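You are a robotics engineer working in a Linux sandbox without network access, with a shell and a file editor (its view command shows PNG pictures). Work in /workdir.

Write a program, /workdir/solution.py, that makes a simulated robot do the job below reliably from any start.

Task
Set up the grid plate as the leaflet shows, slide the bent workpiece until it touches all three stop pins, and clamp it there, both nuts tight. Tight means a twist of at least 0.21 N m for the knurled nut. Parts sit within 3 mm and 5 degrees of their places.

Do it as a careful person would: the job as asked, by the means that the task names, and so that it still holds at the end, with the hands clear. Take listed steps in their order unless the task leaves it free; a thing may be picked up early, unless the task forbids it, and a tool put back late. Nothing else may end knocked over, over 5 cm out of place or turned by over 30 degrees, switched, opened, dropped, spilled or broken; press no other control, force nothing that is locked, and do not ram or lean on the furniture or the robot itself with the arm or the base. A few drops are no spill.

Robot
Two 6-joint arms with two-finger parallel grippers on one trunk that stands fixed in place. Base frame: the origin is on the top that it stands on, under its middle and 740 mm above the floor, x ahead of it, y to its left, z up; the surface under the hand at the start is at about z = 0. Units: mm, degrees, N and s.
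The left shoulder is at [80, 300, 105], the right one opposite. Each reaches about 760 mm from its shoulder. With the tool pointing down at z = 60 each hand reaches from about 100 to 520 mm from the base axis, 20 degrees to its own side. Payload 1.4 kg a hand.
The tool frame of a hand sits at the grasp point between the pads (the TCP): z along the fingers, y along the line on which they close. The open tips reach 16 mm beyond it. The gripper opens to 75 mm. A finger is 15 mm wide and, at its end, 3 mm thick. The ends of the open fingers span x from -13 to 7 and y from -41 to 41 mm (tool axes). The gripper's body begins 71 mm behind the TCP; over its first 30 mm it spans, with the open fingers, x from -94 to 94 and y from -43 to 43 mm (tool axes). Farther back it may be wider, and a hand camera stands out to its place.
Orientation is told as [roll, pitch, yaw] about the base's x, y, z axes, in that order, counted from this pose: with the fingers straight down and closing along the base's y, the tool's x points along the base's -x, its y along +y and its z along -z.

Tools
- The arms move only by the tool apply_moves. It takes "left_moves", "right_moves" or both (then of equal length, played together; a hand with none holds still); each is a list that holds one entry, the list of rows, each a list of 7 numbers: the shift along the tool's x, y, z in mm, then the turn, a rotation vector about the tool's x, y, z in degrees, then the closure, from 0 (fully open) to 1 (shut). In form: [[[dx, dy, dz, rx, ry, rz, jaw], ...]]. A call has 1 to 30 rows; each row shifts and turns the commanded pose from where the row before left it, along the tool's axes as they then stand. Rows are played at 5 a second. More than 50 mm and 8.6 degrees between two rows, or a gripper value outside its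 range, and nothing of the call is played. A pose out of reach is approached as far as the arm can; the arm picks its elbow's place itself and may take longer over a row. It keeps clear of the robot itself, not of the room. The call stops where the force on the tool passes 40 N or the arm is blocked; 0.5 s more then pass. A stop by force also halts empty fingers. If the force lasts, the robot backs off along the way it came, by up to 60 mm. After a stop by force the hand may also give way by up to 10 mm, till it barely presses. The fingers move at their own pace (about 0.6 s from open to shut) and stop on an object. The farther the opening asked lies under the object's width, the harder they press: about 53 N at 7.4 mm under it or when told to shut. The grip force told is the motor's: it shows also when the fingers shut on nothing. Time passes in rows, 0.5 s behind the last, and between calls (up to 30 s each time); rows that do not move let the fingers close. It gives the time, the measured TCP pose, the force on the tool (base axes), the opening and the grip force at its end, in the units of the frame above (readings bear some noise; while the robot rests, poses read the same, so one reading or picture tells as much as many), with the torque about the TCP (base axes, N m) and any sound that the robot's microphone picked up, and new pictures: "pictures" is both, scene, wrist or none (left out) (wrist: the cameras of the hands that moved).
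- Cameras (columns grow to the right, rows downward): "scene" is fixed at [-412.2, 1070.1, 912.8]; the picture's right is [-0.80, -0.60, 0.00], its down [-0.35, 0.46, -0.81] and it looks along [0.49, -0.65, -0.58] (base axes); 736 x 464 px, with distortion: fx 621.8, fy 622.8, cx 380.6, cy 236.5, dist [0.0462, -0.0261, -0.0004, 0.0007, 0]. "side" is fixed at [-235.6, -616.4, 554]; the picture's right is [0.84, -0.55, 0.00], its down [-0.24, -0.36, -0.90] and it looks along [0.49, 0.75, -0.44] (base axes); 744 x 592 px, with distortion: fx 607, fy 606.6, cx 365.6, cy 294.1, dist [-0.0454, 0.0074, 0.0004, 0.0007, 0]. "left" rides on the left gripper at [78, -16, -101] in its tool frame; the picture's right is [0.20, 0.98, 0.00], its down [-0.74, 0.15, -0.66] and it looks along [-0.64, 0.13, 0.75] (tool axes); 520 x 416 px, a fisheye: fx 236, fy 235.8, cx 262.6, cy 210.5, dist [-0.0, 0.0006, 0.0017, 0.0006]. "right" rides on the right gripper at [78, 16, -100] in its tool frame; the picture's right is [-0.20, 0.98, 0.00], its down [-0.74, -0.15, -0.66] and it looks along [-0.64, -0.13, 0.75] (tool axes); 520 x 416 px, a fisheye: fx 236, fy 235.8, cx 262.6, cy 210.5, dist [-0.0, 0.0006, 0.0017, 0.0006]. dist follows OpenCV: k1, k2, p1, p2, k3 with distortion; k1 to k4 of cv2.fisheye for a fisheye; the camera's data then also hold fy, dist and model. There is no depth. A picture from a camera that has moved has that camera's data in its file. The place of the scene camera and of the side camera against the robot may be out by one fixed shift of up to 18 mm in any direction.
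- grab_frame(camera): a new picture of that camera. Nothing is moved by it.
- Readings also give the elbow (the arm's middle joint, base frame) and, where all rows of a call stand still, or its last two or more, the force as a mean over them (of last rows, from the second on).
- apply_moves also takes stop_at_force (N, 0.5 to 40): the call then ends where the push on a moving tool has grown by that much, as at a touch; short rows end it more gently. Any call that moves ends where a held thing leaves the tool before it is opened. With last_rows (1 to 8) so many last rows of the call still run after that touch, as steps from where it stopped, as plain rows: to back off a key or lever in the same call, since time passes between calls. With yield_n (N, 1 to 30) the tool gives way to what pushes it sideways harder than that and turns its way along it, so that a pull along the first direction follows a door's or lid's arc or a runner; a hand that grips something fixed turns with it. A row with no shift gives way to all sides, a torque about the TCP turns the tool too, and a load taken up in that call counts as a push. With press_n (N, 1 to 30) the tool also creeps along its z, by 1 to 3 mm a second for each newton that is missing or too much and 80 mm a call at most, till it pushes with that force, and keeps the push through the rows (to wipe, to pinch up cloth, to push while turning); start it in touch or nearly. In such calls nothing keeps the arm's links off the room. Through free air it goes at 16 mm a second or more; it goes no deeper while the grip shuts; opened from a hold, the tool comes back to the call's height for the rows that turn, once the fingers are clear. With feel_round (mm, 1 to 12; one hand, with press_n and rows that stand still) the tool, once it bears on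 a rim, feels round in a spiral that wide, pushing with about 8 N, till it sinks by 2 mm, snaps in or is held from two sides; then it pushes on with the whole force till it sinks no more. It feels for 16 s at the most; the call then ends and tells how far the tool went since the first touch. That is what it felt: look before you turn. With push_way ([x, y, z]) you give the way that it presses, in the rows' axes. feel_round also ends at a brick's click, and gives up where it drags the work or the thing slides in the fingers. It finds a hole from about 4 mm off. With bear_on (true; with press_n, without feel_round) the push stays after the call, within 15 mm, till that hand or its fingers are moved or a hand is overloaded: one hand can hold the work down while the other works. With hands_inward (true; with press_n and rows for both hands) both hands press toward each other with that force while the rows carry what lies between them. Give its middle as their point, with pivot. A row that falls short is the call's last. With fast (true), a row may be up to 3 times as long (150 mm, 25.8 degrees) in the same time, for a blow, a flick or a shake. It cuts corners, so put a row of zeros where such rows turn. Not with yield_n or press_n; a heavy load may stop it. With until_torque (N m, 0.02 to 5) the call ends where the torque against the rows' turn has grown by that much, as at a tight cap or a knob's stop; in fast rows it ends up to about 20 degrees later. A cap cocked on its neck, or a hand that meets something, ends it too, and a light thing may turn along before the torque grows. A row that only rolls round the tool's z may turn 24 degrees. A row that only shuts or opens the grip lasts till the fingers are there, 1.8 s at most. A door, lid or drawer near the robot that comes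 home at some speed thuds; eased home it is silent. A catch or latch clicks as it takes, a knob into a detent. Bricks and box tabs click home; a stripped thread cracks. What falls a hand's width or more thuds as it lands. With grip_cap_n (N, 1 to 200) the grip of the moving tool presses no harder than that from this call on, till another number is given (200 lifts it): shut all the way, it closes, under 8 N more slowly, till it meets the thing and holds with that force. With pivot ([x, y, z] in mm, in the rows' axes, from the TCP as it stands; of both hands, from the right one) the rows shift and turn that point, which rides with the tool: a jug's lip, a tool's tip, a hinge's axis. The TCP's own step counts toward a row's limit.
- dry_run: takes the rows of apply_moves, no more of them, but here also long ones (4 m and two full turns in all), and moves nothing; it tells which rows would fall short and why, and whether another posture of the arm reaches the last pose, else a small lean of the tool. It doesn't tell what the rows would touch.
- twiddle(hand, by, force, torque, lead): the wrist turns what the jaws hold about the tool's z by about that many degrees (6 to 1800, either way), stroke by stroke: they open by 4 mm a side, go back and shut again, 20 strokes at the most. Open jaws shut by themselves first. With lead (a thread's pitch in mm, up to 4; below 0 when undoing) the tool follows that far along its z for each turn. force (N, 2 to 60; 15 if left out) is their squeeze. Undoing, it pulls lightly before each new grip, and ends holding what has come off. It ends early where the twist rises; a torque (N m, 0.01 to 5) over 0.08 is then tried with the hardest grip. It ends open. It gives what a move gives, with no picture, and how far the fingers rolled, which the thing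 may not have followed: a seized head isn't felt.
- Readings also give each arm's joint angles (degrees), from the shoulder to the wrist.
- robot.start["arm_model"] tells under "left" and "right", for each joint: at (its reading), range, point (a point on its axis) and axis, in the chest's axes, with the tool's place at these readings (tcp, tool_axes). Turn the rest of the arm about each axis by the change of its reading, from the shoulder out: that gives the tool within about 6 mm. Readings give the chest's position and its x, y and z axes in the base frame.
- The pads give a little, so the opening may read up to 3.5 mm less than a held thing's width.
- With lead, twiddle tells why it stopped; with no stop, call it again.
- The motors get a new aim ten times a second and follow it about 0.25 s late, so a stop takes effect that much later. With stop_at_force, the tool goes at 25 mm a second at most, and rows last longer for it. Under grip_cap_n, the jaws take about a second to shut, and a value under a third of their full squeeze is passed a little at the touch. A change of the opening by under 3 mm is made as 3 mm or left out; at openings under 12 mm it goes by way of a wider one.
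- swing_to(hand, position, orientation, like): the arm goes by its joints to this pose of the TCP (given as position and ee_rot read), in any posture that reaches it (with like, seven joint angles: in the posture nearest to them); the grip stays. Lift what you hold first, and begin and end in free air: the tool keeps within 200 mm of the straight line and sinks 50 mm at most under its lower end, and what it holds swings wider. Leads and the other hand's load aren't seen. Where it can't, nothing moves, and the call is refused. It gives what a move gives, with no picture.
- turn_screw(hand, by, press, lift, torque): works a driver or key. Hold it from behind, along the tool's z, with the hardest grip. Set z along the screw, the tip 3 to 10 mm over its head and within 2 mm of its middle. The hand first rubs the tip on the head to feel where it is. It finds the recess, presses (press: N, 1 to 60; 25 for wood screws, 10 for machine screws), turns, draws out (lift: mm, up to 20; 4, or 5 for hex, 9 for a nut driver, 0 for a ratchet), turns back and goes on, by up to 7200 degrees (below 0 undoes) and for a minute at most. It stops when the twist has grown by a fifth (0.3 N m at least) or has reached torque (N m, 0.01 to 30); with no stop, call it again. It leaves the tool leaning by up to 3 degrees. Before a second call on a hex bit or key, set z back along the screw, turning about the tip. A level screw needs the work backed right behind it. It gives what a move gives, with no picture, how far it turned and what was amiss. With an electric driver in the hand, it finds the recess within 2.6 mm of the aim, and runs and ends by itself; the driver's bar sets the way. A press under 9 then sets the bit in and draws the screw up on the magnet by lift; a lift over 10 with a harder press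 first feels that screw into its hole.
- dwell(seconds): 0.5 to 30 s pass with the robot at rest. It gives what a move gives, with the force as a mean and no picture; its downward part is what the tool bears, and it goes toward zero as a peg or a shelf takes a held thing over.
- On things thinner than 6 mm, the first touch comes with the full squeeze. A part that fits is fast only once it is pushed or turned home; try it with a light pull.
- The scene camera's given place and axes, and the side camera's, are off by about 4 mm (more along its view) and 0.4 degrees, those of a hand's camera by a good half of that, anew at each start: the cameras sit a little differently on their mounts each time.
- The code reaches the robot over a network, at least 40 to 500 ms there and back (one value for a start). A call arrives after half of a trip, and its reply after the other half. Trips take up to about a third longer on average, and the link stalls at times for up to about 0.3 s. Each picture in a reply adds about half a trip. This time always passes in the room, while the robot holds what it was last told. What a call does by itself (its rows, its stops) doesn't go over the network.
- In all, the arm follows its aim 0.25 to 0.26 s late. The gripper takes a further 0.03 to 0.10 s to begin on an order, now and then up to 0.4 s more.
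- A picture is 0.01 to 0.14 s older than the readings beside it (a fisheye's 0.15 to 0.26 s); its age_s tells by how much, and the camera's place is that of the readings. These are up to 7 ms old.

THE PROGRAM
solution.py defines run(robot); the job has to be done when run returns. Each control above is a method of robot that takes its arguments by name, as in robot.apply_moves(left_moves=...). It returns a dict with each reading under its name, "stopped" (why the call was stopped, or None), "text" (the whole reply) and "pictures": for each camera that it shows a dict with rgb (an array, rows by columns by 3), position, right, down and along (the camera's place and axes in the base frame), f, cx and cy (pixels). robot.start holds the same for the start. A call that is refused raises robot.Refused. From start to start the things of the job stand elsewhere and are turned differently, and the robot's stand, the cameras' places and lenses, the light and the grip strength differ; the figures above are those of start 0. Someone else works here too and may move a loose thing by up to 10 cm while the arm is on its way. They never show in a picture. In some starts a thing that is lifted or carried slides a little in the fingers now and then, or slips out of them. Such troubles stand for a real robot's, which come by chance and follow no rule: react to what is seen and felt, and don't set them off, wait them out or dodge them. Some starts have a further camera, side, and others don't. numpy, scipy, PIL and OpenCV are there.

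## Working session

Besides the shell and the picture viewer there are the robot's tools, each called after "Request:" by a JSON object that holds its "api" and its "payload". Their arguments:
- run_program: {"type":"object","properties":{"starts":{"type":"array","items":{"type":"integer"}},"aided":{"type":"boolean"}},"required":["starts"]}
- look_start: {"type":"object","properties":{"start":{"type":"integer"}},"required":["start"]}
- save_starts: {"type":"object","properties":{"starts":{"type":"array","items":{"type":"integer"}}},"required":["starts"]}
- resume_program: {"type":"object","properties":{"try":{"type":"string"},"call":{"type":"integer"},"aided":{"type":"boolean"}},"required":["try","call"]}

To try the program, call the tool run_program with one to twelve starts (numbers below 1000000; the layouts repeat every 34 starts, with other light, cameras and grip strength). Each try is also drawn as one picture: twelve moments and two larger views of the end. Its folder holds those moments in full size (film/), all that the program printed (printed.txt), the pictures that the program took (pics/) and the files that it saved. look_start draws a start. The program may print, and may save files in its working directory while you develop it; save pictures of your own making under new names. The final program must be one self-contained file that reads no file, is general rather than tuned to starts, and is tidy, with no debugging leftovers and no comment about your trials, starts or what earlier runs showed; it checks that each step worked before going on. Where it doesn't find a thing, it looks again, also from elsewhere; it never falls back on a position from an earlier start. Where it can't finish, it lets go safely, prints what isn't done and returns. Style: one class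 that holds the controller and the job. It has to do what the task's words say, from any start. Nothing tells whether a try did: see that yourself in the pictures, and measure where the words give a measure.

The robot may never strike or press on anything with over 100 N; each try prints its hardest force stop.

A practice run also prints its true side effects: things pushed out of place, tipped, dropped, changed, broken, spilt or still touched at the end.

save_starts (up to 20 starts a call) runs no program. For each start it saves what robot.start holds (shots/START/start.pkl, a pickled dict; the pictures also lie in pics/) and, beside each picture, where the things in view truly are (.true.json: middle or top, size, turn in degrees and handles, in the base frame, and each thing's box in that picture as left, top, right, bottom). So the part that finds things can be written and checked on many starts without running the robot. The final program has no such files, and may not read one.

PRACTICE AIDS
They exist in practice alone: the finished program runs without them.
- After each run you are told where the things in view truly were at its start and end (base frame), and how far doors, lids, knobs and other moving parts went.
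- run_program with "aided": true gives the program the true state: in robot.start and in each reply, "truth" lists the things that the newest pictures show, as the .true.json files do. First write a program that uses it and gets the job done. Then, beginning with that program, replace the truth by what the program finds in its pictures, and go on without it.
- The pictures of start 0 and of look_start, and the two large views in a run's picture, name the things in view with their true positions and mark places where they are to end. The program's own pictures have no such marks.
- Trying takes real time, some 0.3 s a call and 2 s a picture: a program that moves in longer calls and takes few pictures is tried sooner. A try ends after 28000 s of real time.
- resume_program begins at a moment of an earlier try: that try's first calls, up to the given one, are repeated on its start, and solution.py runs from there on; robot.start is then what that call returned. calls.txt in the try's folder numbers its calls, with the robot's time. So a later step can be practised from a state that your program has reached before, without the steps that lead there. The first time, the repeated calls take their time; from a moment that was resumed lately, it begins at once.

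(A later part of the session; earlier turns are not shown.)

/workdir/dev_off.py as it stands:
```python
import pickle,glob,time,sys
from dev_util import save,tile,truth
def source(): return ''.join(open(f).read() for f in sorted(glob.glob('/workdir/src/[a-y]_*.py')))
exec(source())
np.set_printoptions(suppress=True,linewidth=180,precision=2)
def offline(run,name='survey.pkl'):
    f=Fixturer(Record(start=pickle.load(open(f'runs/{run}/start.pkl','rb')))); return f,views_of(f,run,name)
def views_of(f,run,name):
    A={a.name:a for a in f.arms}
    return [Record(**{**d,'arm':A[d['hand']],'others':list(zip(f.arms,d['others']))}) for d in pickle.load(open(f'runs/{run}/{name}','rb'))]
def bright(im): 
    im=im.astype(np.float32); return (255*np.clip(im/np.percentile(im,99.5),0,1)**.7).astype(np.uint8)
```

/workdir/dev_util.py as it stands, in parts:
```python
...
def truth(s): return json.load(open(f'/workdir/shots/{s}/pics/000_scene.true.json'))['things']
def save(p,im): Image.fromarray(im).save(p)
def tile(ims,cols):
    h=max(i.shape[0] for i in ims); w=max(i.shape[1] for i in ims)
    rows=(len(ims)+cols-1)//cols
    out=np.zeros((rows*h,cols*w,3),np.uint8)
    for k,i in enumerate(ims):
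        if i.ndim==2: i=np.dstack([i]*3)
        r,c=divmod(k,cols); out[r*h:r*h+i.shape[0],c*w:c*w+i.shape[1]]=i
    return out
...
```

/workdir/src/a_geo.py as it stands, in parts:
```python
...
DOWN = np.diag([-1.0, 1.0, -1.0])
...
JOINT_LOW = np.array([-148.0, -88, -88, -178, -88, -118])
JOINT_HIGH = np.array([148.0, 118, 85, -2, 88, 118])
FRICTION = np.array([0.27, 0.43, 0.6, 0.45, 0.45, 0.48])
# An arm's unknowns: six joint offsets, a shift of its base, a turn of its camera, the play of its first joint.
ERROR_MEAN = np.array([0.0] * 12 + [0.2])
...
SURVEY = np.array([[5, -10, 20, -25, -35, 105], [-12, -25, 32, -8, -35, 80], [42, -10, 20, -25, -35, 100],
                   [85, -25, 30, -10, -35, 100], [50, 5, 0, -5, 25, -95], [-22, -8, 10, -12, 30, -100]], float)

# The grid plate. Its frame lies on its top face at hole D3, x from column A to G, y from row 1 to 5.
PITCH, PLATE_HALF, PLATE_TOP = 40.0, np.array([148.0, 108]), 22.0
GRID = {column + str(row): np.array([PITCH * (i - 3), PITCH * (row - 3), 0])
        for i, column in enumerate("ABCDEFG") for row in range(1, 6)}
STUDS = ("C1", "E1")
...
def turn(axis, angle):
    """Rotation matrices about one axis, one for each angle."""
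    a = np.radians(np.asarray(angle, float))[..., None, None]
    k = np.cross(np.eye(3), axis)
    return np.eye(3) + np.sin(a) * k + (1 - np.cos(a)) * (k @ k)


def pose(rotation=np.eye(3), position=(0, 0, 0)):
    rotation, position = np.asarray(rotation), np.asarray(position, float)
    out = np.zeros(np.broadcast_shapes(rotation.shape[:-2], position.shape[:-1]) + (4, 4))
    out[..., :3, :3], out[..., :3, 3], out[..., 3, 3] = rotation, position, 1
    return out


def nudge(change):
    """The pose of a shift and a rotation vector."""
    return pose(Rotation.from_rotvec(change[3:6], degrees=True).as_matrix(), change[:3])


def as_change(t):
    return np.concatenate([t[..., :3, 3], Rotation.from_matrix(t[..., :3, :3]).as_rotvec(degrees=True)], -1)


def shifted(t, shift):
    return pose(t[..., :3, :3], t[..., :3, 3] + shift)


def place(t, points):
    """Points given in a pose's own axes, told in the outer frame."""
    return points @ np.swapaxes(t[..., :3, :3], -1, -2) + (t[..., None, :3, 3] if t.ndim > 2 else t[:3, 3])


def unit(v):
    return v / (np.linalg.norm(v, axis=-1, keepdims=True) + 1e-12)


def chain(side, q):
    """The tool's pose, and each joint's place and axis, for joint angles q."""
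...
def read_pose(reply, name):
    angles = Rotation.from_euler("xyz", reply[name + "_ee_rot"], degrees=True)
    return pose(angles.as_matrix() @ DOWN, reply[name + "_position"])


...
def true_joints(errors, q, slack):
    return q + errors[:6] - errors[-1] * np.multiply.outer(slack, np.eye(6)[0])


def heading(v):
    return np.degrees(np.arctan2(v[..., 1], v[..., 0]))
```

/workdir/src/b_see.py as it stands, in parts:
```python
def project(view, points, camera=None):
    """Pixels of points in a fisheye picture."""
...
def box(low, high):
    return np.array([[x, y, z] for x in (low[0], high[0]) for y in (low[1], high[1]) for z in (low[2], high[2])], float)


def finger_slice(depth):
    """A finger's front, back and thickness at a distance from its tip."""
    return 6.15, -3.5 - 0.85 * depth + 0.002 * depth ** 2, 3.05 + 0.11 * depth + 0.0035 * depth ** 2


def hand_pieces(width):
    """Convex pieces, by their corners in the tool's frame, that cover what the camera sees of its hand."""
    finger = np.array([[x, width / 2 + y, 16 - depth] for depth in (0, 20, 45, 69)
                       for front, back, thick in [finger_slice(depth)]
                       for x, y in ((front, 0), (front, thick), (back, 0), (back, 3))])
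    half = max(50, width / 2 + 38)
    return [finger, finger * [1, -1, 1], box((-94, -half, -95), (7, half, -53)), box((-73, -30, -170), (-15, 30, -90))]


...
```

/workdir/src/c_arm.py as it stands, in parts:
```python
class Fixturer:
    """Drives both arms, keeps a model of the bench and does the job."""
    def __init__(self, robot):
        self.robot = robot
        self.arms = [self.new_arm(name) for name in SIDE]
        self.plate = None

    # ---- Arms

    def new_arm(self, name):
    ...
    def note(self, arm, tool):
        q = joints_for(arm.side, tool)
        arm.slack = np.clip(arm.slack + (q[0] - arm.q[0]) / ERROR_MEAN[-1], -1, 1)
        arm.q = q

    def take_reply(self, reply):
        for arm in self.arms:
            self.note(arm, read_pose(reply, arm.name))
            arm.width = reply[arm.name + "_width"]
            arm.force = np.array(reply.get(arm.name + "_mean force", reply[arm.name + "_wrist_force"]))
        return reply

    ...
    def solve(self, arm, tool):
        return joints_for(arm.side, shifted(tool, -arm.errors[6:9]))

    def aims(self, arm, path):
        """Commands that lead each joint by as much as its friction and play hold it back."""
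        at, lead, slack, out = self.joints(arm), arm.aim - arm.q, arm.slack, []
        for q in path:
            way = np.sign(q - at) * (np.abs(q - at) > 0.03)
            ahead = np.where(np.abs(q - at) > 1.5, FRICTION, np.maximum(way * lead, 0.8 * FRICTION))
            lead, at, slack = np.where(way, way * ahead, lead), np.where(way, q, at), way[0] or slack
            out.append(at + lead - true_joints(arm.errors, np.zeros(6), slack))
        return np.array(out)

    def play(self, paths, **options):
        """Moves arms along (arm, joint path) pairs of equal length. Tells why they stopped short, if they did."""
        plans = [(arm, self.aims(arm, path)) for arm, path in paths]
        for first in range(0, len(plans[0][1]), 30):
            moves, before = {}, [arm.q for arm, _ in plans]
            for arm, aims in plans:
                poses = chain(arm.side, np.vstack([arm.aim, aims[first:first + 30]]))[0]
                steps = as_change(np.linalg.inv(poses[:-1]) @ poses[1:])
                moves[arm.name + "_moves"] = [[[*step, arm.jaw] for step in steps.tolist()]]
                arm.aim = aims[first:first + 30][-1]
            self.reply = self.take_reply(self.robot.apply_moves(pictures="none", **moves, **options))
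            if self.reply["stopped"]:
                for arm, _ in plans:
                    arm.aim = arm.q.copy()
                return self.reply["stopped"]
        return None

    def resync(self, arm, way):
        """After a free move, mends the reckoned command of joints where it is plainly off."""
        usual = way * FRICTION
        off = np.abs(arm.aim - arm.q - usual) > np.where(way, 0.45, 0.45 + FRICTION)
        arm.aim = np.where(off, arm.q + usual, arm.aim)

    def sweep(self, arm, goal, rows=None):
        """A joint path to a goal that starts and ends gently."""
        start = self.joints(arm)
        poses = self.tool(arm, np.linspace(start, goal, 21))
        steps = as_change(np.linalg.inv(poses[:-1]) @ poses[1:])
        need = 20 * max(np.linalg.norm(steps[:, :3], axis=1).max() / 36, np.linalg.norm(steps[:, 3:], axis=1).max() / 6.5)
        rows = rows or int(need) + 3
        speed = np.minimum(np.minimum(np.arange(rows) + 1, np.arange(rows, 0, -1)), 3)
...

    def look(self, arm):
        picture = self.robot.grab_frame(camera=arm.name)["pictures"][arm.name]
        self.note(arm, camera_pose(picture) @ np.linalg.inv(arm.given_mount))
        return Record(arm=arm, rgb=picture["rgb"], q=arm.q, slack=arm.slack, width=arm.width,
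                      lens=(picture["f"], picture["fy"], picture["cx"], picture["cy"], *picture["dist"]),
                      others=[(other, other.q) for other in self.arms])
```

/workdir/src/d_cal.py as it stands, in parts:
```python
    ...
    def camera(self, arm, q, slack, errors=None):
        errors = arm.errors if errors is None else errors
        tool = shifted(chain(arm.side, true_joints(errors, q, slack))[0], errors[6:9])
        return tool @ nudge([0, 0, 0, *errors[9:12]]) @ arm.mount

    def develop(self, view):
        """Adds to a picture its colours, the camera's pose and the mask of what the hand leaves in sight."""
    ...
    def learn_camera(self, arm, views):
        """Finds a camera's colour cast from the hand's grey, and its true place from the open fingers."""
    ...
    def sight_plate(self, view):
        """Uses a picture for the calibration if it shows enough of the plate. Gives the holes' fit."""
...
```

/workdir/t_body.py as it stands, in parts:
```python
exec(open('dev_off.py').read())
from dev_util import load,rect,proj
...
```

View /workdir/tmp/a.png

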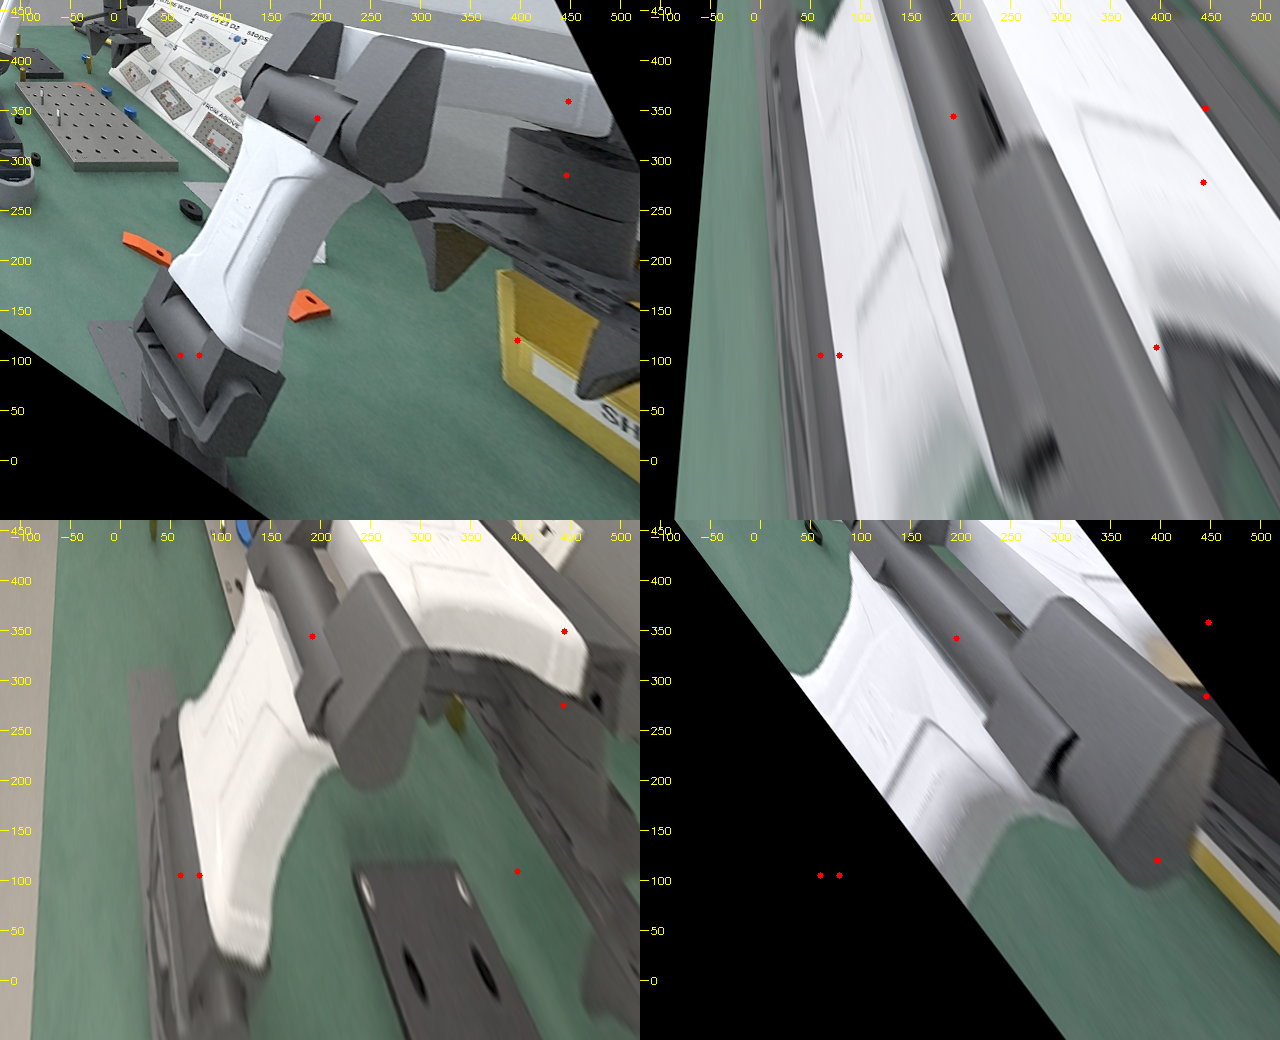

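```bash
cd /workdir && python3 - <<'EOF'
p='/workdir/src/c_arm.py'; s=open(p).read()
a=s.index('    def aims(self'); b=s.index('    def look(self')
s=s[:a]+'''    def aims(self, arm, path):
        """Commands that lead each moving joint by its friction and play, and leave the others slack."""
        at, way, slack, out = self.joints(arm), np.zeros(6), arm.slack, []
        for q in path:
            moving = np.abs(q - at) > 0.05
            way, at = np.where(moving, np.sign(q - at), way), np.where(moving, q, at)
            slack = way[0] or slack
            out.append(at + way * FRICTION - true_joints(arm.errors, np.zeros(6), slack))
        return np.array(out), way

    def play(self, paths, free=True, **options):
        """Moves arms along (arm, joint path) pairs of equal length. Tells why they stopped short, if they did."""
        plans = [(arm, *self.aims(arm, path)) for arm, path in paths]
        for first in range(0, len(paths[0][1]), 30):
            moves = {}
            for arm, aims, _ in plans:
                poses = chain(arm.side, np.vstack([arm.aim, aims[first:first + 30]]))[0]
                steps = as_change(np.linalg.inv(poses[:-1]) @ poses[1:])
                moves[arm.name + "_moves"] = [[[*step, arm.jaw] for step in steps.tolist()]]
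                arm.aim = aims[first:first + 30][-1]
            stopped = self.take_reply(self.robot.apply_moves(pictures="none", **moves, **options))["stopped"]
            if stopped:
                for arm, _, _ in plans:
                    arm.aim = arm.q.copy()
                return stopped
        for arm, _, way in plans if free else ():
            surplus = arm.aim - arm.q - way * FRICTION
            beyond = np.sign(surplus) * np.maximum(np.abs(surplus) - np.where(way, 0.35, FRICTION + 0.1), 0)
            arm.aim = arm.aim - beyond - 0.3 * np.abs(way) * (surplus - beyond)
        return None

    def sweep(self, arm, stations, rows=0):
        """A path by the joints through stations, gentle at both ends."""
        stations = [self.joints(arm), *stations]
        fine = np.vstack([np.linspace(a, b, 24, endpoint=False) for a, b in zip(stations, stations[1:])] + [stations[-1]])
        poses = self.tool(arm, fine)
        steps = as_change(np.linalg.inv(poses[:-1]) @ poses[1:])
        pace = np.maximum(np.linalg.norm(steps[:, :3], axis=1) / 32, np.linalg.norm(steps[:, 3:], axis=1) / 6.5)
        clock = np.r_[0, np.cumsum(pace + 1e-6)]
        rows = max(rows, int(clock[-1]) + 3)
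        speed = np.minimum(np.minimum(np.arange(rows) + 1, np.arange(rows, 0, -1)), 3)
        return np.array([np.interp(np.cumsum(speed) / speed.sum() * clock[-1], clock, q) for q in fine.T]).T

    def line(self, arm, goal, step, start=None):
        """The joint path that takes the tool straight to a pose, in steps of so many mm."""
        start = self.tool(arm) if start is None else start
        change = as_change(np.linalg.inv(start) @ goal)
        rows = int(max(np.linalg.norm(change[:3]) / step, np.linalg.norm(change[3:]) / 4)) + 1
        return self.solve(arm, np.array([start @ nudge(change * (k + 1) / rows) for k in range(rows)]))

    def settle(self, arm, goal, point=(0, 0, 0), within=0.6, tries=7):
        """Brings a point of the tool to where it lies at a near pose. Each joint that moves adds scatter, so few do."""
        weight = np.array([1, 1, 0.6, 0.9, 0.9, 0.5])
        for _ in range(tries):
            q = self.joints(arm)
            _, joints, axes = chain(arm.side, q)
            tool = self.tool(arm)
            at = place(tool, np.asarray(point, float))
            miss = weight * np.r_[place(goal, np.asarray(point, float)) - at, as_change(goal @ np.linalg.inv(tool))[3:]]
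            if np.linalg.norm(miss[:2]) < within and np.linalg.norm(miss) < 2 * within:
                return True
            effect = weight[:, None] * np.vstack([np.radians(np.cross(axes, at - joints)).T, axes.T])
            choices = []
            for code in range(1, 64):
                used = effect * (code >> np.arange(6) & 1)
                change = np.linalg.solve(used.T @ used + 0.01 * np.eye(6), used.T @ miss)
                choices.append((np.sum((miss - used @ change) ** 2) + np.sum((JOINT_SCATTER * used) ** 2), code, change))
            self.play([(arm, [q + min(choices)[2]])])
        return False

    def set_jaw(self, arm, width, **options):
        arm.jaw = float(np.clip(1 - width / 75, 0, 1))
        return self.play([(arm, [self.joints(arm)] * 2)], free=False, **options)

'''+s[b:]
s=s.replace("        self.plate = None\n","        self.plate = None\n        self.parts = []\n        self.furniture = []\n")
s=s.replace("return self.take_reply(reply)","XX")
s=s.replace("""        for arm in self.arms:
            self.note(arm, read_pose(reply, arm.name))""","""        self.reply = reply
        for arm in self.arms:
            self.note(arm, read_pose(reply, arm.name))""")
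open(p,'w').write(s)
p='/workdir/src/a_geo.py'; s=open(p).read()
s=s.replace("# An arm's unknowns","JOINT_SCATTER = 0.13\n# An arm's unknowns")
s=s.replace("\n# The grid plate.","PARK = np.array([60.0, 0, 10, -18, 0, 0])\n\n# The grid plate.")
open(p,'w').write(s)
p='/workdir/src/b_see.py'; s=open(p).read()
s=s.replace("box((-94, -half, -95), (7, half, -53))","box((-60, -half, -95), (5, half, -66))")
s+='''
def solid(at, half, radius=0.0):
    """An upright prism in its own frame: a box, with its upright edges grown by a radius, so also a cylinder."""
    return Record(at=at, half=np.asarray(half, float), radius=radius)


def gap(shape, points):
    """The signed distance of points from a solid."""
    local = np.abs((points - shape.at[..., None, :3, 3]) @ shape.at[..., :3, :3]) - shape.half
    x, y, z = np.moveaxis(local, -1, 0)
    flat = np.hypot(np.maximum(x, 0), np.maximum(y, 0)) + np.minimum(np.maximum(x, y), 0) - shape.radius
    return np.hypot(np.maximum(flat, 0), np.maximum(z, 0)) + np.minimum(np.maximum(flat, z), 0)


def hand_balls(width):
    """Balls (x, y, z, radius) in the tool's frame that stand for the hand in collision checks."""
    balls, half = [], max(50, width / 2 + 38)
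    for depth in (0, 7, 14, 22, 31, 42, 55, 68):
        front, back, thick = finger_slice(depth)
        count = int((front - back) / 11) + 2
        for x, out in zip(np.linspace(front, back, count), np.linspace(thick, max(3, thick / 2), count)):
            balls += [(x, sign * (width / 2 + y), 16 - depth, 0.05 * depth) for sign in (1, -1) for y in (0, out)]
    balls += [(x, y, -62 - (x + 85) / 7, 9) for x in np.linspace(-85, -4, 6) for y in np.linspace(-41, 41, 6)]
    balls += [(x, y, -78, 15) for x in (-66, -44, -22) for y in (15 - half, half - 15)]
    balls += [(x, y, -104, 13) for x in (30, 56, 81) for y in (-24, 0, 24)]
    balls += [(-44, 0, z, 36) for z in (-110, -140, -170)]
    return np.array(balls)


def arm_solids(side, q):
    """An arm's foot, shoulder, upper arm, forearm, wrist and hand."""
    tool, joints, _ = chain(side, q)
    swing = turn(Z, q[..., 0])
    upper, fore, wrist = (swing @ turn(Y, q[..., 1:n].sum(-1)) for n in (2, 3, 4))
    return [solid(pose(position=joints[..., 0, :] * [1, 1, 0]), (0, 0, 70), 42),
            solid(pose(swing, joints[..., 1, :]), (36, 48, 38)),
            solid(pose(upper, joints[..., 1:3, :].mean(-2)), (30, 48, 165)),
            solid(pose(fore, joints[..., 2, :]) @ pose(position=(125, 0, 50)), (155, 48, 45)),
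            solid(pose(wrist, joints[..., 4, :]), (50, 36, 60)),
            solid(tool @ pose(position=(0, 0, -95)), (95, 70, 42)),
            solid(tool @ pose(position=(-20, 0, -20)), (30, 55, 38))]

'''
open(p,'w').write(s)
EOF
cat > src/e_plan.py <<'EOF'

    # ---- Planning

    def obstacles(self, arm, ignore=()):
        """Everything that an arm has to keep clear of, but for the bench top, the plate and its own links."""
        shapes = MAST + self.furniture
        for other in self.arms:
            if other is not arm:
                shapes += arm_solids(other.side, self.joints(other))
        if self.plate is not None:
            shapes += [solid(self.plate @ pose(position=GRID[name]), (0, 0, STUD_HEIGHT), 4) for name in STUDS]
        for part in self.parts:
            if not any(part is other for other in ignore) and not part.carried:
                shapes += part_solids(part)
        return shapes

    def clearance(self, arm, q, width, shapes, load=None):
        """For each row of joint angles, the gap to the bench top or the plate, and that to all else."""
        tool, joints, _ = chain(arm.side, q)
        tool = shifted(tool, arm.errors[6:9])
        balls = hand_balls(width) if load is None else np.vstack([hand_balls(width), load])
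        points, radii = place(tool, balls[:, :3]), balls[:, 3]
        beside = np.min([(gap(link, points) - radii).min(1) for link in arm_solids(arm.side, q)[:3]], 0)
        links = [joints[:, 2] + (joints[:, 3] - joints[:, 2]) * share for share in (0, 0.25, 0.5, 0.75, 1)]
        links += [joints[:, 1] + (joints[:, 2] - joints[:, 1]) * share for share in (0.5, 0.75)] + [joints[:, 4]]
        links, thick = np.stack(links, 1), np.array([55, 55, 52, 48, 42, 48, 48, 45])
        below = np.minimum((points[..., 2] - radii).min(1), (links[..., 2] - thick).min(1))
        if self.plate is not None:
            below = np.minimum(below, (gap(self.plate_solid(), points) - radii).min(1))
        middle = place(tool, np.array([[0, 0, -70.0]]))
        span = np.linalg.norm(balls[:, :3] - [0, 0, -70], axis=1).max() + 60
        for shape in shapes:
            near = gap(shape, middle)[:, 0] < span
            beside = np.minimum(beside, (gap(shape, links) - thick).min(1))
            if near.any():
                beside[near] = np.minimum(beside[near], (gap(shape, points[near]) - radii).min(1))
        return below, beside

    def plate_solid(self):
        return solid(shifted(self.plate, -PLATE_TOP * Z), (*PLATE_HALF, PLATE_TOP))

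    def reachable(self, arm, q, spare=2.0):
        read = q - arm.errors[:6]
        with np.errstate(invalid="ignore"):
            return ((read > JOINT_LOW + spare) & (read < JOINT_HIGH - spare)).all(-1) & (q[..., 2] > -62)

    def route(self, arm, goal):
        """Stations of a free way by the joints to a goal, or None."""
        start, shapes = self.joints(arm), self.obstacles(arm)
        width = max(arm.width, 75 * (1 - arm.jaw))
        load = arm.held and load_balls(arm.held)
        ends = np.minimum(*self.clearance(arm, np.array([start, goal]), width, shapes, load))
        known = {}

        def free(a, b):
            key = a.tobytes() + b.tobytes()
            if key not in known:
                q = np.linspace(a, b, int(np.abs((b - a) * [2, 2, 2, 1.4, 1, 0.6]).max() / 4) + 2)
                away = [np.abs((q - end) * [5, 5, 5, 4, 3, 1]).max(1) for end in (start, goal)]
                need = np.minimum(TRAVEL_GAP, np.minimum(ends[0] + 0.15 * away[0], ends[1] + 0.15 * away[1]) - 1.5)
                known[key] = self.reachable(arm, q[1:-1], 0).all() and (
                    np.minimum(*self.clearance(arm, q, width, shapes, load)) > need).all()
            return known[key]

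        def ways_up(q):
            lifts = [q + [0, -lean, -bend, 0, 0, 0] for lean, bend in ((4, 3), (10, 3), (5, 14), (22, 0))]
            return lifts + [np.array([q[0], -12, 14, -12, q[4] / 2, q[5]]), np.array([q[0], -12, 14, -30, 0, q[5]])]

        options = [[]] + [[q] for q in ways_up(start) + ways_up(goal)]
        options += [[a, b] for a in ways_up(start) for b in ways_up(goal)]
        options.sort(key=lambda via: effort(np.diff([start, *via, goal], axis=0)).sum())
        for via in options:
            stations = [start, *via, goal]
            if all(free(a, b) for a, b in zip(stations, stations[1:])):
                return stations[1:]
        return None

    def travel(self, arm, goal):
        """Takes an arm to joint angles through free air. Tells whether it got there."""
        stations = self.route(arm, goal)
        if stations is None or self.play([(arm, self.sweep(arm, stations))]):
            return False
        return np.abs(self.joints(arm) - goal).max() < 3

    def park(self, arm):
        goal = mirrored(arm.side, PARK)
        return np.abs(self.joints(arm) - goal).max() < 3 or self.travel(arm, goal)

    def view_poses(self, arm, target, distance, rate):
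        """Free poses from which a hand's camera sees a point, best first. rate(lines of sight, joints) is their cost."""
        turns = np.array(np.meshgrid(np.arange(-180, 180, 15), np.arange(-60, 36, 12), np.arange(-45, 46, 15))).reshape(3, -1)
        rotations = turn(Z, turns[0]) @ turn(Y, turns[1]) @ turn(X, turns[2]) @ DOWN
        spot = place(arm.mount, distance * unit(np.array([0, -0.42, 1])))
        tools = pose(rotations, target - rotations @ spot)
        q = self.solve(arm, tools)
        good = self.reachable(arm, q, 4)
        q, eyes = q[good], (tools[good] @ arm.mount)[:, :3, 3]
        order = np.argsort(rate(unit(target - eyes), q) + 0.1 * effort(q - self.joints(arm)))
        shapes, load = self.obstacles(arm), arm.held and load_balls(arm.held)
        for batch in np.split(order, range(24, len(order), 24)):
            room = np.minimum(*self.clearance(arm, q[batch], 75 * (1 - arm.jaw), shapes, load))
            sight = np.linspace(eyes[batch], target - 45 * unit(target - eyes[batch]), 12, axis=1)
            open_view = np.min([gap(shape, sight).min(1) for shape in shapes + arm_solids(arm.side, q[batch])[:3]], 0)
            yield from q[batch[(room > 12) & (open_view > 10)]]

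    def look_at(self, arm, target, distances, rate):
        """A picture of a point from a fitting pose, or None."""
        for distance in distances:
            for _, q in zip(range(4), self.view_poses(arm, target, distance, rate)):
                if self.travel(arm, q):
                    return self.develop(self.look(arm))
        return None
EOF
cat >> src/a_geo.py <<'EOF'

def mirrored(side, q):
    return q * [side, 1, 1, 1, side, side]


def effort(change):
    """About how many seconds a change of joint angles takes."""
    return np.abs(change * [1.3, 1.3, 1.3, 1, 1, 1]).max(-1) / 30

EOF
cat >> src/b_see.py <<'EOF'

MAST = [solid(pose(), (0, 0, 60), 54), solid(pose(turn(Y, -15), (-50, 0, 250)), (0, 0, 260), 42)]
STUD_HEIGHT, TRAVEL_GAP = 42.0, 18.0

EOF
cat > exp4.py <<'EOF'
import pickle
def dump(name,views):
    pickle.dump([dict(hand=v.arm.name,rgb=v.rgb,q=v.q,slack=v.slack,width=v.width,lens=v.lens,others=[q for _,q in v.others],tag=getattr(v,'tag','')) for v in views],open(name,'wb'))
def run(robot):
    f=Fixturer(robot); views=[]; pickle.dump(robot.start,open('start.pkl','wb'))
    things=TRUTH
    for t in things:
        at=pose(turn(Z,t['yaw']),t['centre']); h=np.array(t['size'])/2
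        if t['name']=='leaflet':
            n=turn(Z,t['yaw'])[:,1]; n=n*np.sign(n[0]); F=pose(turn(Z,heading(n)),np.array(t['centre'])*[1,1,0]-96*n)
            f.furniture.append(solid(F@pose(turn(Y,32))@pose(position=(40,0,156)),(45,215,160)))
        else: f.furniture.append(solid(at,h))
    for q in SURVEY:
        goals=[(a,mirrored(a.side,q)) for a in f.arms]; n=max(len(f.sweep(a,[g])) for a,g in goals)
        f.play([(a,f.sweep(a,[g],n)) for a,g in goals]); views+=[f.look(a) for a in f.arms]
    for a in f.arms: f.learn_camera(a,[v for v in views if v.arm is a])
    left=[f.develop(v) for v in views]
    for _ in range(2): left=[v for v in left if not f.sight_plate(v)]
    for a in f.arms: f.park(a)
    for a in f.arms:
        for k in range(4):
            seen=np.array([s.q for s in a.sightings]+[a.q])
            v=f.look_at(a,f.plate[:3,3],(230,300,380),lambda d,q:-np.linalg.norm((q[:,None]-seen)*[1,1.5,1.5,1,1,.4],axis=2).min(1)/30+4*np.maximum(0,d[:,2]+.8)+np.abs(q[:,4])/40)
            if v is None: print('no view'); continue
            before=f.camera(a,v.q,v.slack); fix=f.sight_plate(v); v.tag='plate'; views.append(v)
            if fix: print(a.name,len(fix.holes),round(fix.miss,2),(place(before@np.linalg.inv(fix.camera),fix.pivot[:3,3])-place(f.plate,fix.pivot[:3,3])).round(1),end='; ')
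        f.park(a)
    print(); 
    for i in TARGETS:
        t=things[i]; c=np.array(t['centre']); a=min(f.arms,key=lambda a:abs(np.hypot(c[0]-60,c[1]-300*a.side)-330))
        for o in f.arms:
            if o is not a: f.park(o)
        big=t['size'][0]>100
        for off,az in ((0,0),(35,0),(75,t['yaw']),(75,t['yaw']+90))[:4 if big or 'strap' in t['name'] else 3]:
            ws=[np.array([np.sin(np.radians(off))*np.cos(np.radians(z)),np.sin(np.radians(off))*np.sin(np.radians(z)),-np.cos(np.radians(off))]) for z in ((az,az+180) if off>60 and (big or 'strap' in t['name']) else range(0,360,15))]
            v=f.look_at(a,c,(170,200) if big else (135,155,180),lambda d,q:np.degrees(np.arccos(np.clip((d@np.array(ws).T).max(1),-1,1)))/8)
            if v is None: print('none',t['name'],off); continue
            v.tag=i; views.append(v)
    f.park(f.arms[0]); a=f.arms[1]
    for tg in ([100,300,150],[0,0,120]):
        v=f.look_at(a,np.array(tg,float)+[60,-60,0],(330,) if tg[1] else (250,),lambda d,q:5*np.abs(d[:,2])+3*np.abs(d[:,0]))
        if v: v.tag='robot'; views.append(v)
    dump('views.pkl',views); pickle.dump(dict(plate=f.plate,arms=[(a.errors,a.mount,a.gains) for a in f.arms]),open('cal.pkl','wb'))
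    rng=np.random.default_rng(0)
    for k in range(5):
        G=pose(turn(Z,rng.uniform(-40,40))@turn(Y,rng.uniform(-25,0))@DOWN,[rng.uniform(230,350),rng.uniform(-400,-150),110])
        f.travel(a,f.solve(a,G)); e=[]
        for d in ([0,0,0],[1,0,0],[0,0,-4]):
            G=shifted(G,d); t0=f.reply['t']; ok=f.settle(a,G); e.append(f"{ok} {np.linalg.norm((f.tool(a)[:3,3]-G[:3,3])[:2]):.1f} {f.reply['t']-t0:.0f}s")
        print(e)
EOF
python3 - <<'EOF'
from dev_util import truth
import glob
T=[{k:t[k] for k in ('name','centre','size','yaw')} for t in truth(29)]
for i,t in enumerate(T): print(i,t)
open('solution.py','w').write(''.join(open(f).read() for f in sorted(glob.glob('src/[a-y]_*.py')))+f'TRUTH={T}\nTARGETS=[0,1,3,4,6,7,8,11]\n'+open('exp4.py').read())
EOF
```

```text
0 {'name': 'rest pad', 'centre': [411.0, 327.0, 15.0], 'size': [26.0, 26.0, 29.0], 'yaw': 173.0}
1 {'name': 'rest pad', 'centre': [464.0, 23.0, 13.0], 'size': [26.0, 26.0, 29.0], 'yaw': -90.0}
2 {'name': 'rest pad', 'centre': [124.0, -30.0, 15.0], 'size': [26.0, 26.0, 29.0], 'yaw': 19.0}
3 {'name': 'stop pin', 'centre': [80.0, 153.0, 8.0], 'size': [16.0, 16.0, 56.0], 'yaw': 6.0}
4 {'name': 'stop pin', 'centre': [452.0, 213.0, 28.0], 'size': [16.0, 16.0, 56.0], 'yaw': 99.0}
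5 {'name': 'stop pin', 'centre': [161.0, 203.0, 28.0], 'size': [16.0, 16.0, 56.0], 'yaw': 106.0}
6 {'name': 'bent steel workpiece', 'centre': [339.0, -268.0, 17.0], 'size': [140.0, 90.0, 34.0], 'yaw': -92.0}
7 {'name': 'spacer sleeve', 'centre': [244.0, -398.0, 9.0], 'size': [19.0, 18.0, 17.0], 'yaw': -114.0}
8 {'name': 'clamp strap', 'centre': [380.0, -419.0, 5.0], 'size': [22.0, 59.0, 10.0], 'yaw': -67.0}
9 {'name': 'spacer sleeve', 'centre': [445.0, -69.0, 9.0], 'size': [19.0, 18.0, 17.0], 'yaw': -55.0}
10 {'name': 'clamp strap', 'centre': [181.0, -242.0, 5.0], 'size': [22.0, 59.0, 10.0], 'yaw': -110.0}
11 {'name': 'knurled nut', 'centre': [186.0, -300.0, 9.0], 'size': [30.0, 30.0, 17.0], 'yaw': -107.0}
12 {'name': 'knurled nut', 'centre': [82.0, -93.0, 9.0], 'size': [30.0, 30.0, 17.0], 'yaw': 154.0}
13 {'name': 'leaflet', 'centre': [594.0, -64.0, 133.0], 'size': [420.0, 193.0, 265.0], 'yaw': -84.0}
14 {'name': 'rubber mallet', 'centre': [680.0, 420.0, 29.0], 'size': [319.0, 101.0, 58.0], 'yaw': -82.0}
15 {'name': 'parts bin', 'centre': [640.0, -520.0, 63.0], 'size': [150.0, 235.0, 125.0], 'yaw': -87.0}
```

Request:
{"api": "run_program", "payload": {"starts": [29]}}

```text
start 29: the program ran to its end; ended at 308 s after 135 calls; force stops 0; side effects: none; picture: runs/011_start29/film.png
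truly, at the start (base frame, mm): rest pad middle [411.0, 327.0, 15.0], turned 173.0 degrees; rest pad middle [464.0, 23.0, 13.0], turned -90.0 degrees; rest pad middle [124.0, -30.0, 15.0], turned 19.0 degrees; stop pin middle [80.0, 153.0, 8.0], turned 6.0 degrees; stop pin middle [452.0, 213.0, 28.0], turned 99.0 degrees; stop pin middle [161.0, 203.0, 28.0], turned 106.0 degrees; bent steel workpiece middle [339.0, -268.0, 17.0], turned -92.0 degrees; spacer sleeve middle [244.0, -398.0, 9.0], turned -114.0 degrees; clamp strap middle [380.0, -419.0, 5.0], turned -67.0 degrees; spacer sleeve middle [445.0, -69.0, 9.0], turned -55.0 degrees; clamp strap middle [181.0, -242.0, 5.0], turned -110.0 degrees; knurled nut middle [186.0, -300.0, 9.0], turned -107.0 degrees; knurled nut middle [82.0, -93.0, 9.0], turned 154.0 degrees; leaflet middle [594.0, -64.0, 133.0], turned -84.0 degrees; rubber mallet middle [680.0, 420.0, 29.0], turned -82.0 degrees; parts bin middle [640.0, -520.0, 63.0], turned -87.0 degrees
truly, at the end (base frame, mm): rest pad middle [411.0, 327.0, 15.0], turned 173.0 degrees; rest pad middle [464.0, 23.0, 13.0], turned -90.0 degrees; rest pad middle [124.0, -30.0, 15.0], turned 19.0 degrees; stop pin middle [80.0, 153.0, 8.0], turned 6.0 degrees; stop pin middle [452.0, 213.0, 28.0], turned 99.0 degrees; stop pin middle [161.0, 203.0, 28.0], turned 106.0 degrees; bent steel workpiece middle [339.0, -268.0, 17.0], turned -92.0 degrees; spacer sleeve middle [244.0, -398.0, 9.0], turned -114.0 degrees; clamp strap middle [380.0, -419.0, 5.0], turned -67.0 degrees; spacer sleeve middle [445.0, -69.0, 9.0], turned -55.0 degrees; clamp strap middle [181.0, -242.0, 5.0], turned -110.0 degrees; knurled nut middle [186.0, -300.0, 9.0], turned -107.0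 degrees; knurled nut middle [82.0, -93.0, 9.0], turned 154.0 degrees; leaflet middle [594.0, -64.0, 133.0], turned -84.0 degrees
left 27 0.17 [2.9 4.1 1.5]; left 30 0.16 [ 0.8 -2.9 -0.6]; left 29 0.17 [ 0.1 -0.6 -1.3]; left 26 0.17 [ 0.1 -1.  -0.2]; right 30 0.19 [ 2.5 -1.1 -1.1]; right 27 0.12 [ 0.9  2.7 -0.7]; right 28 0.2 [2.3 1.6 0.9]; 
['True 0.5 3s', 'True 0.5 0s', 'True 0.4 4s']
['True 0.5 0s', 'True 0.5 1s', 'True 0.4 1s']
['True 0.4 0s', 'True 0.5 4s', 'True 0.1 1s']
['True 0.5 1s', 'True 0.5 1s', 'True 0.2 1s']
['True 0.4 1s', 'True 0.5 2s', 'True 0.1 2s']
```

```bash
cd /workdir && cat >> dev_off.py <<'EOF'
def loaded(run,name='views.pkl'):
    f,V=offline(run,name); c=pickle.load(open(f'runs/{run}/cal.pkl','rb')); f.plate=c['plate']
    for a,(e,m,g) in zip(f.arms,c['arms']): a.errors,a.mount,a.gains=e,m,g
    return f,V
def billboard(v,c,size,px=300):
    """picture rectified on the plane through c facing the camera, z up"""
    d=unit(c-v.camera[:3,3]); r=unit(np.cross(d,Z)) if abs(d[2])<.97 else unit(np.cross(d,X)); u=np.cross(r,d); a=np.linspace(-.5,.5,px)*size
    uv=project(v,c+a[None,:,None]*r-a[:,None,None]*u).astype(np.float32)
    im=cv2.remap((v.rgb*v.arm.gains).astype(np.float32),uv,None,cv2.INTER_CUBIC)
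    def to(P):
        w=P-v.camera[:3,3]; w=v.camera[:3,3]+w*(((c-v.camera[:3,3])@d)/(w@d))[...,None]-c
        return np.stack([(w@r/size+.5)*(px-1),(.5-w@u/size)*(px-1)],-1)
    return (255*np.clip(im/max(60,np.percentile(im,99.5)),0,1)**.65).astype(np.uint8),to,np.degrees(np.arccos(-d[2]))
EOF
cat > t_close.py <<'EOF'
exec(open('dev_off.py').read())
f,V=loaded('011_start29'); T=truth(29); ims=[]
for v in V:
    if isinstance(v.tag,int):
        f.develop(v); t=T[v.tag]; size=max(t['size'])*1.25+14
        im,to,off=billboard(v,np.array(t['centre']),size,320); cv2.putText(im,f'{v.tag} {off:.0f}deg {size:.0f}mm {v.hand}',(3,14),0,.45,(255,255,0)); ims.append(im)
save('tmp/a.png',tile(ims,6))
save('tmp/b.png',tile([bright(v.rgb) for v in V if v.tag=='robot'],2))
EOF
python3 t_close.py
```

```text
(no output)
```

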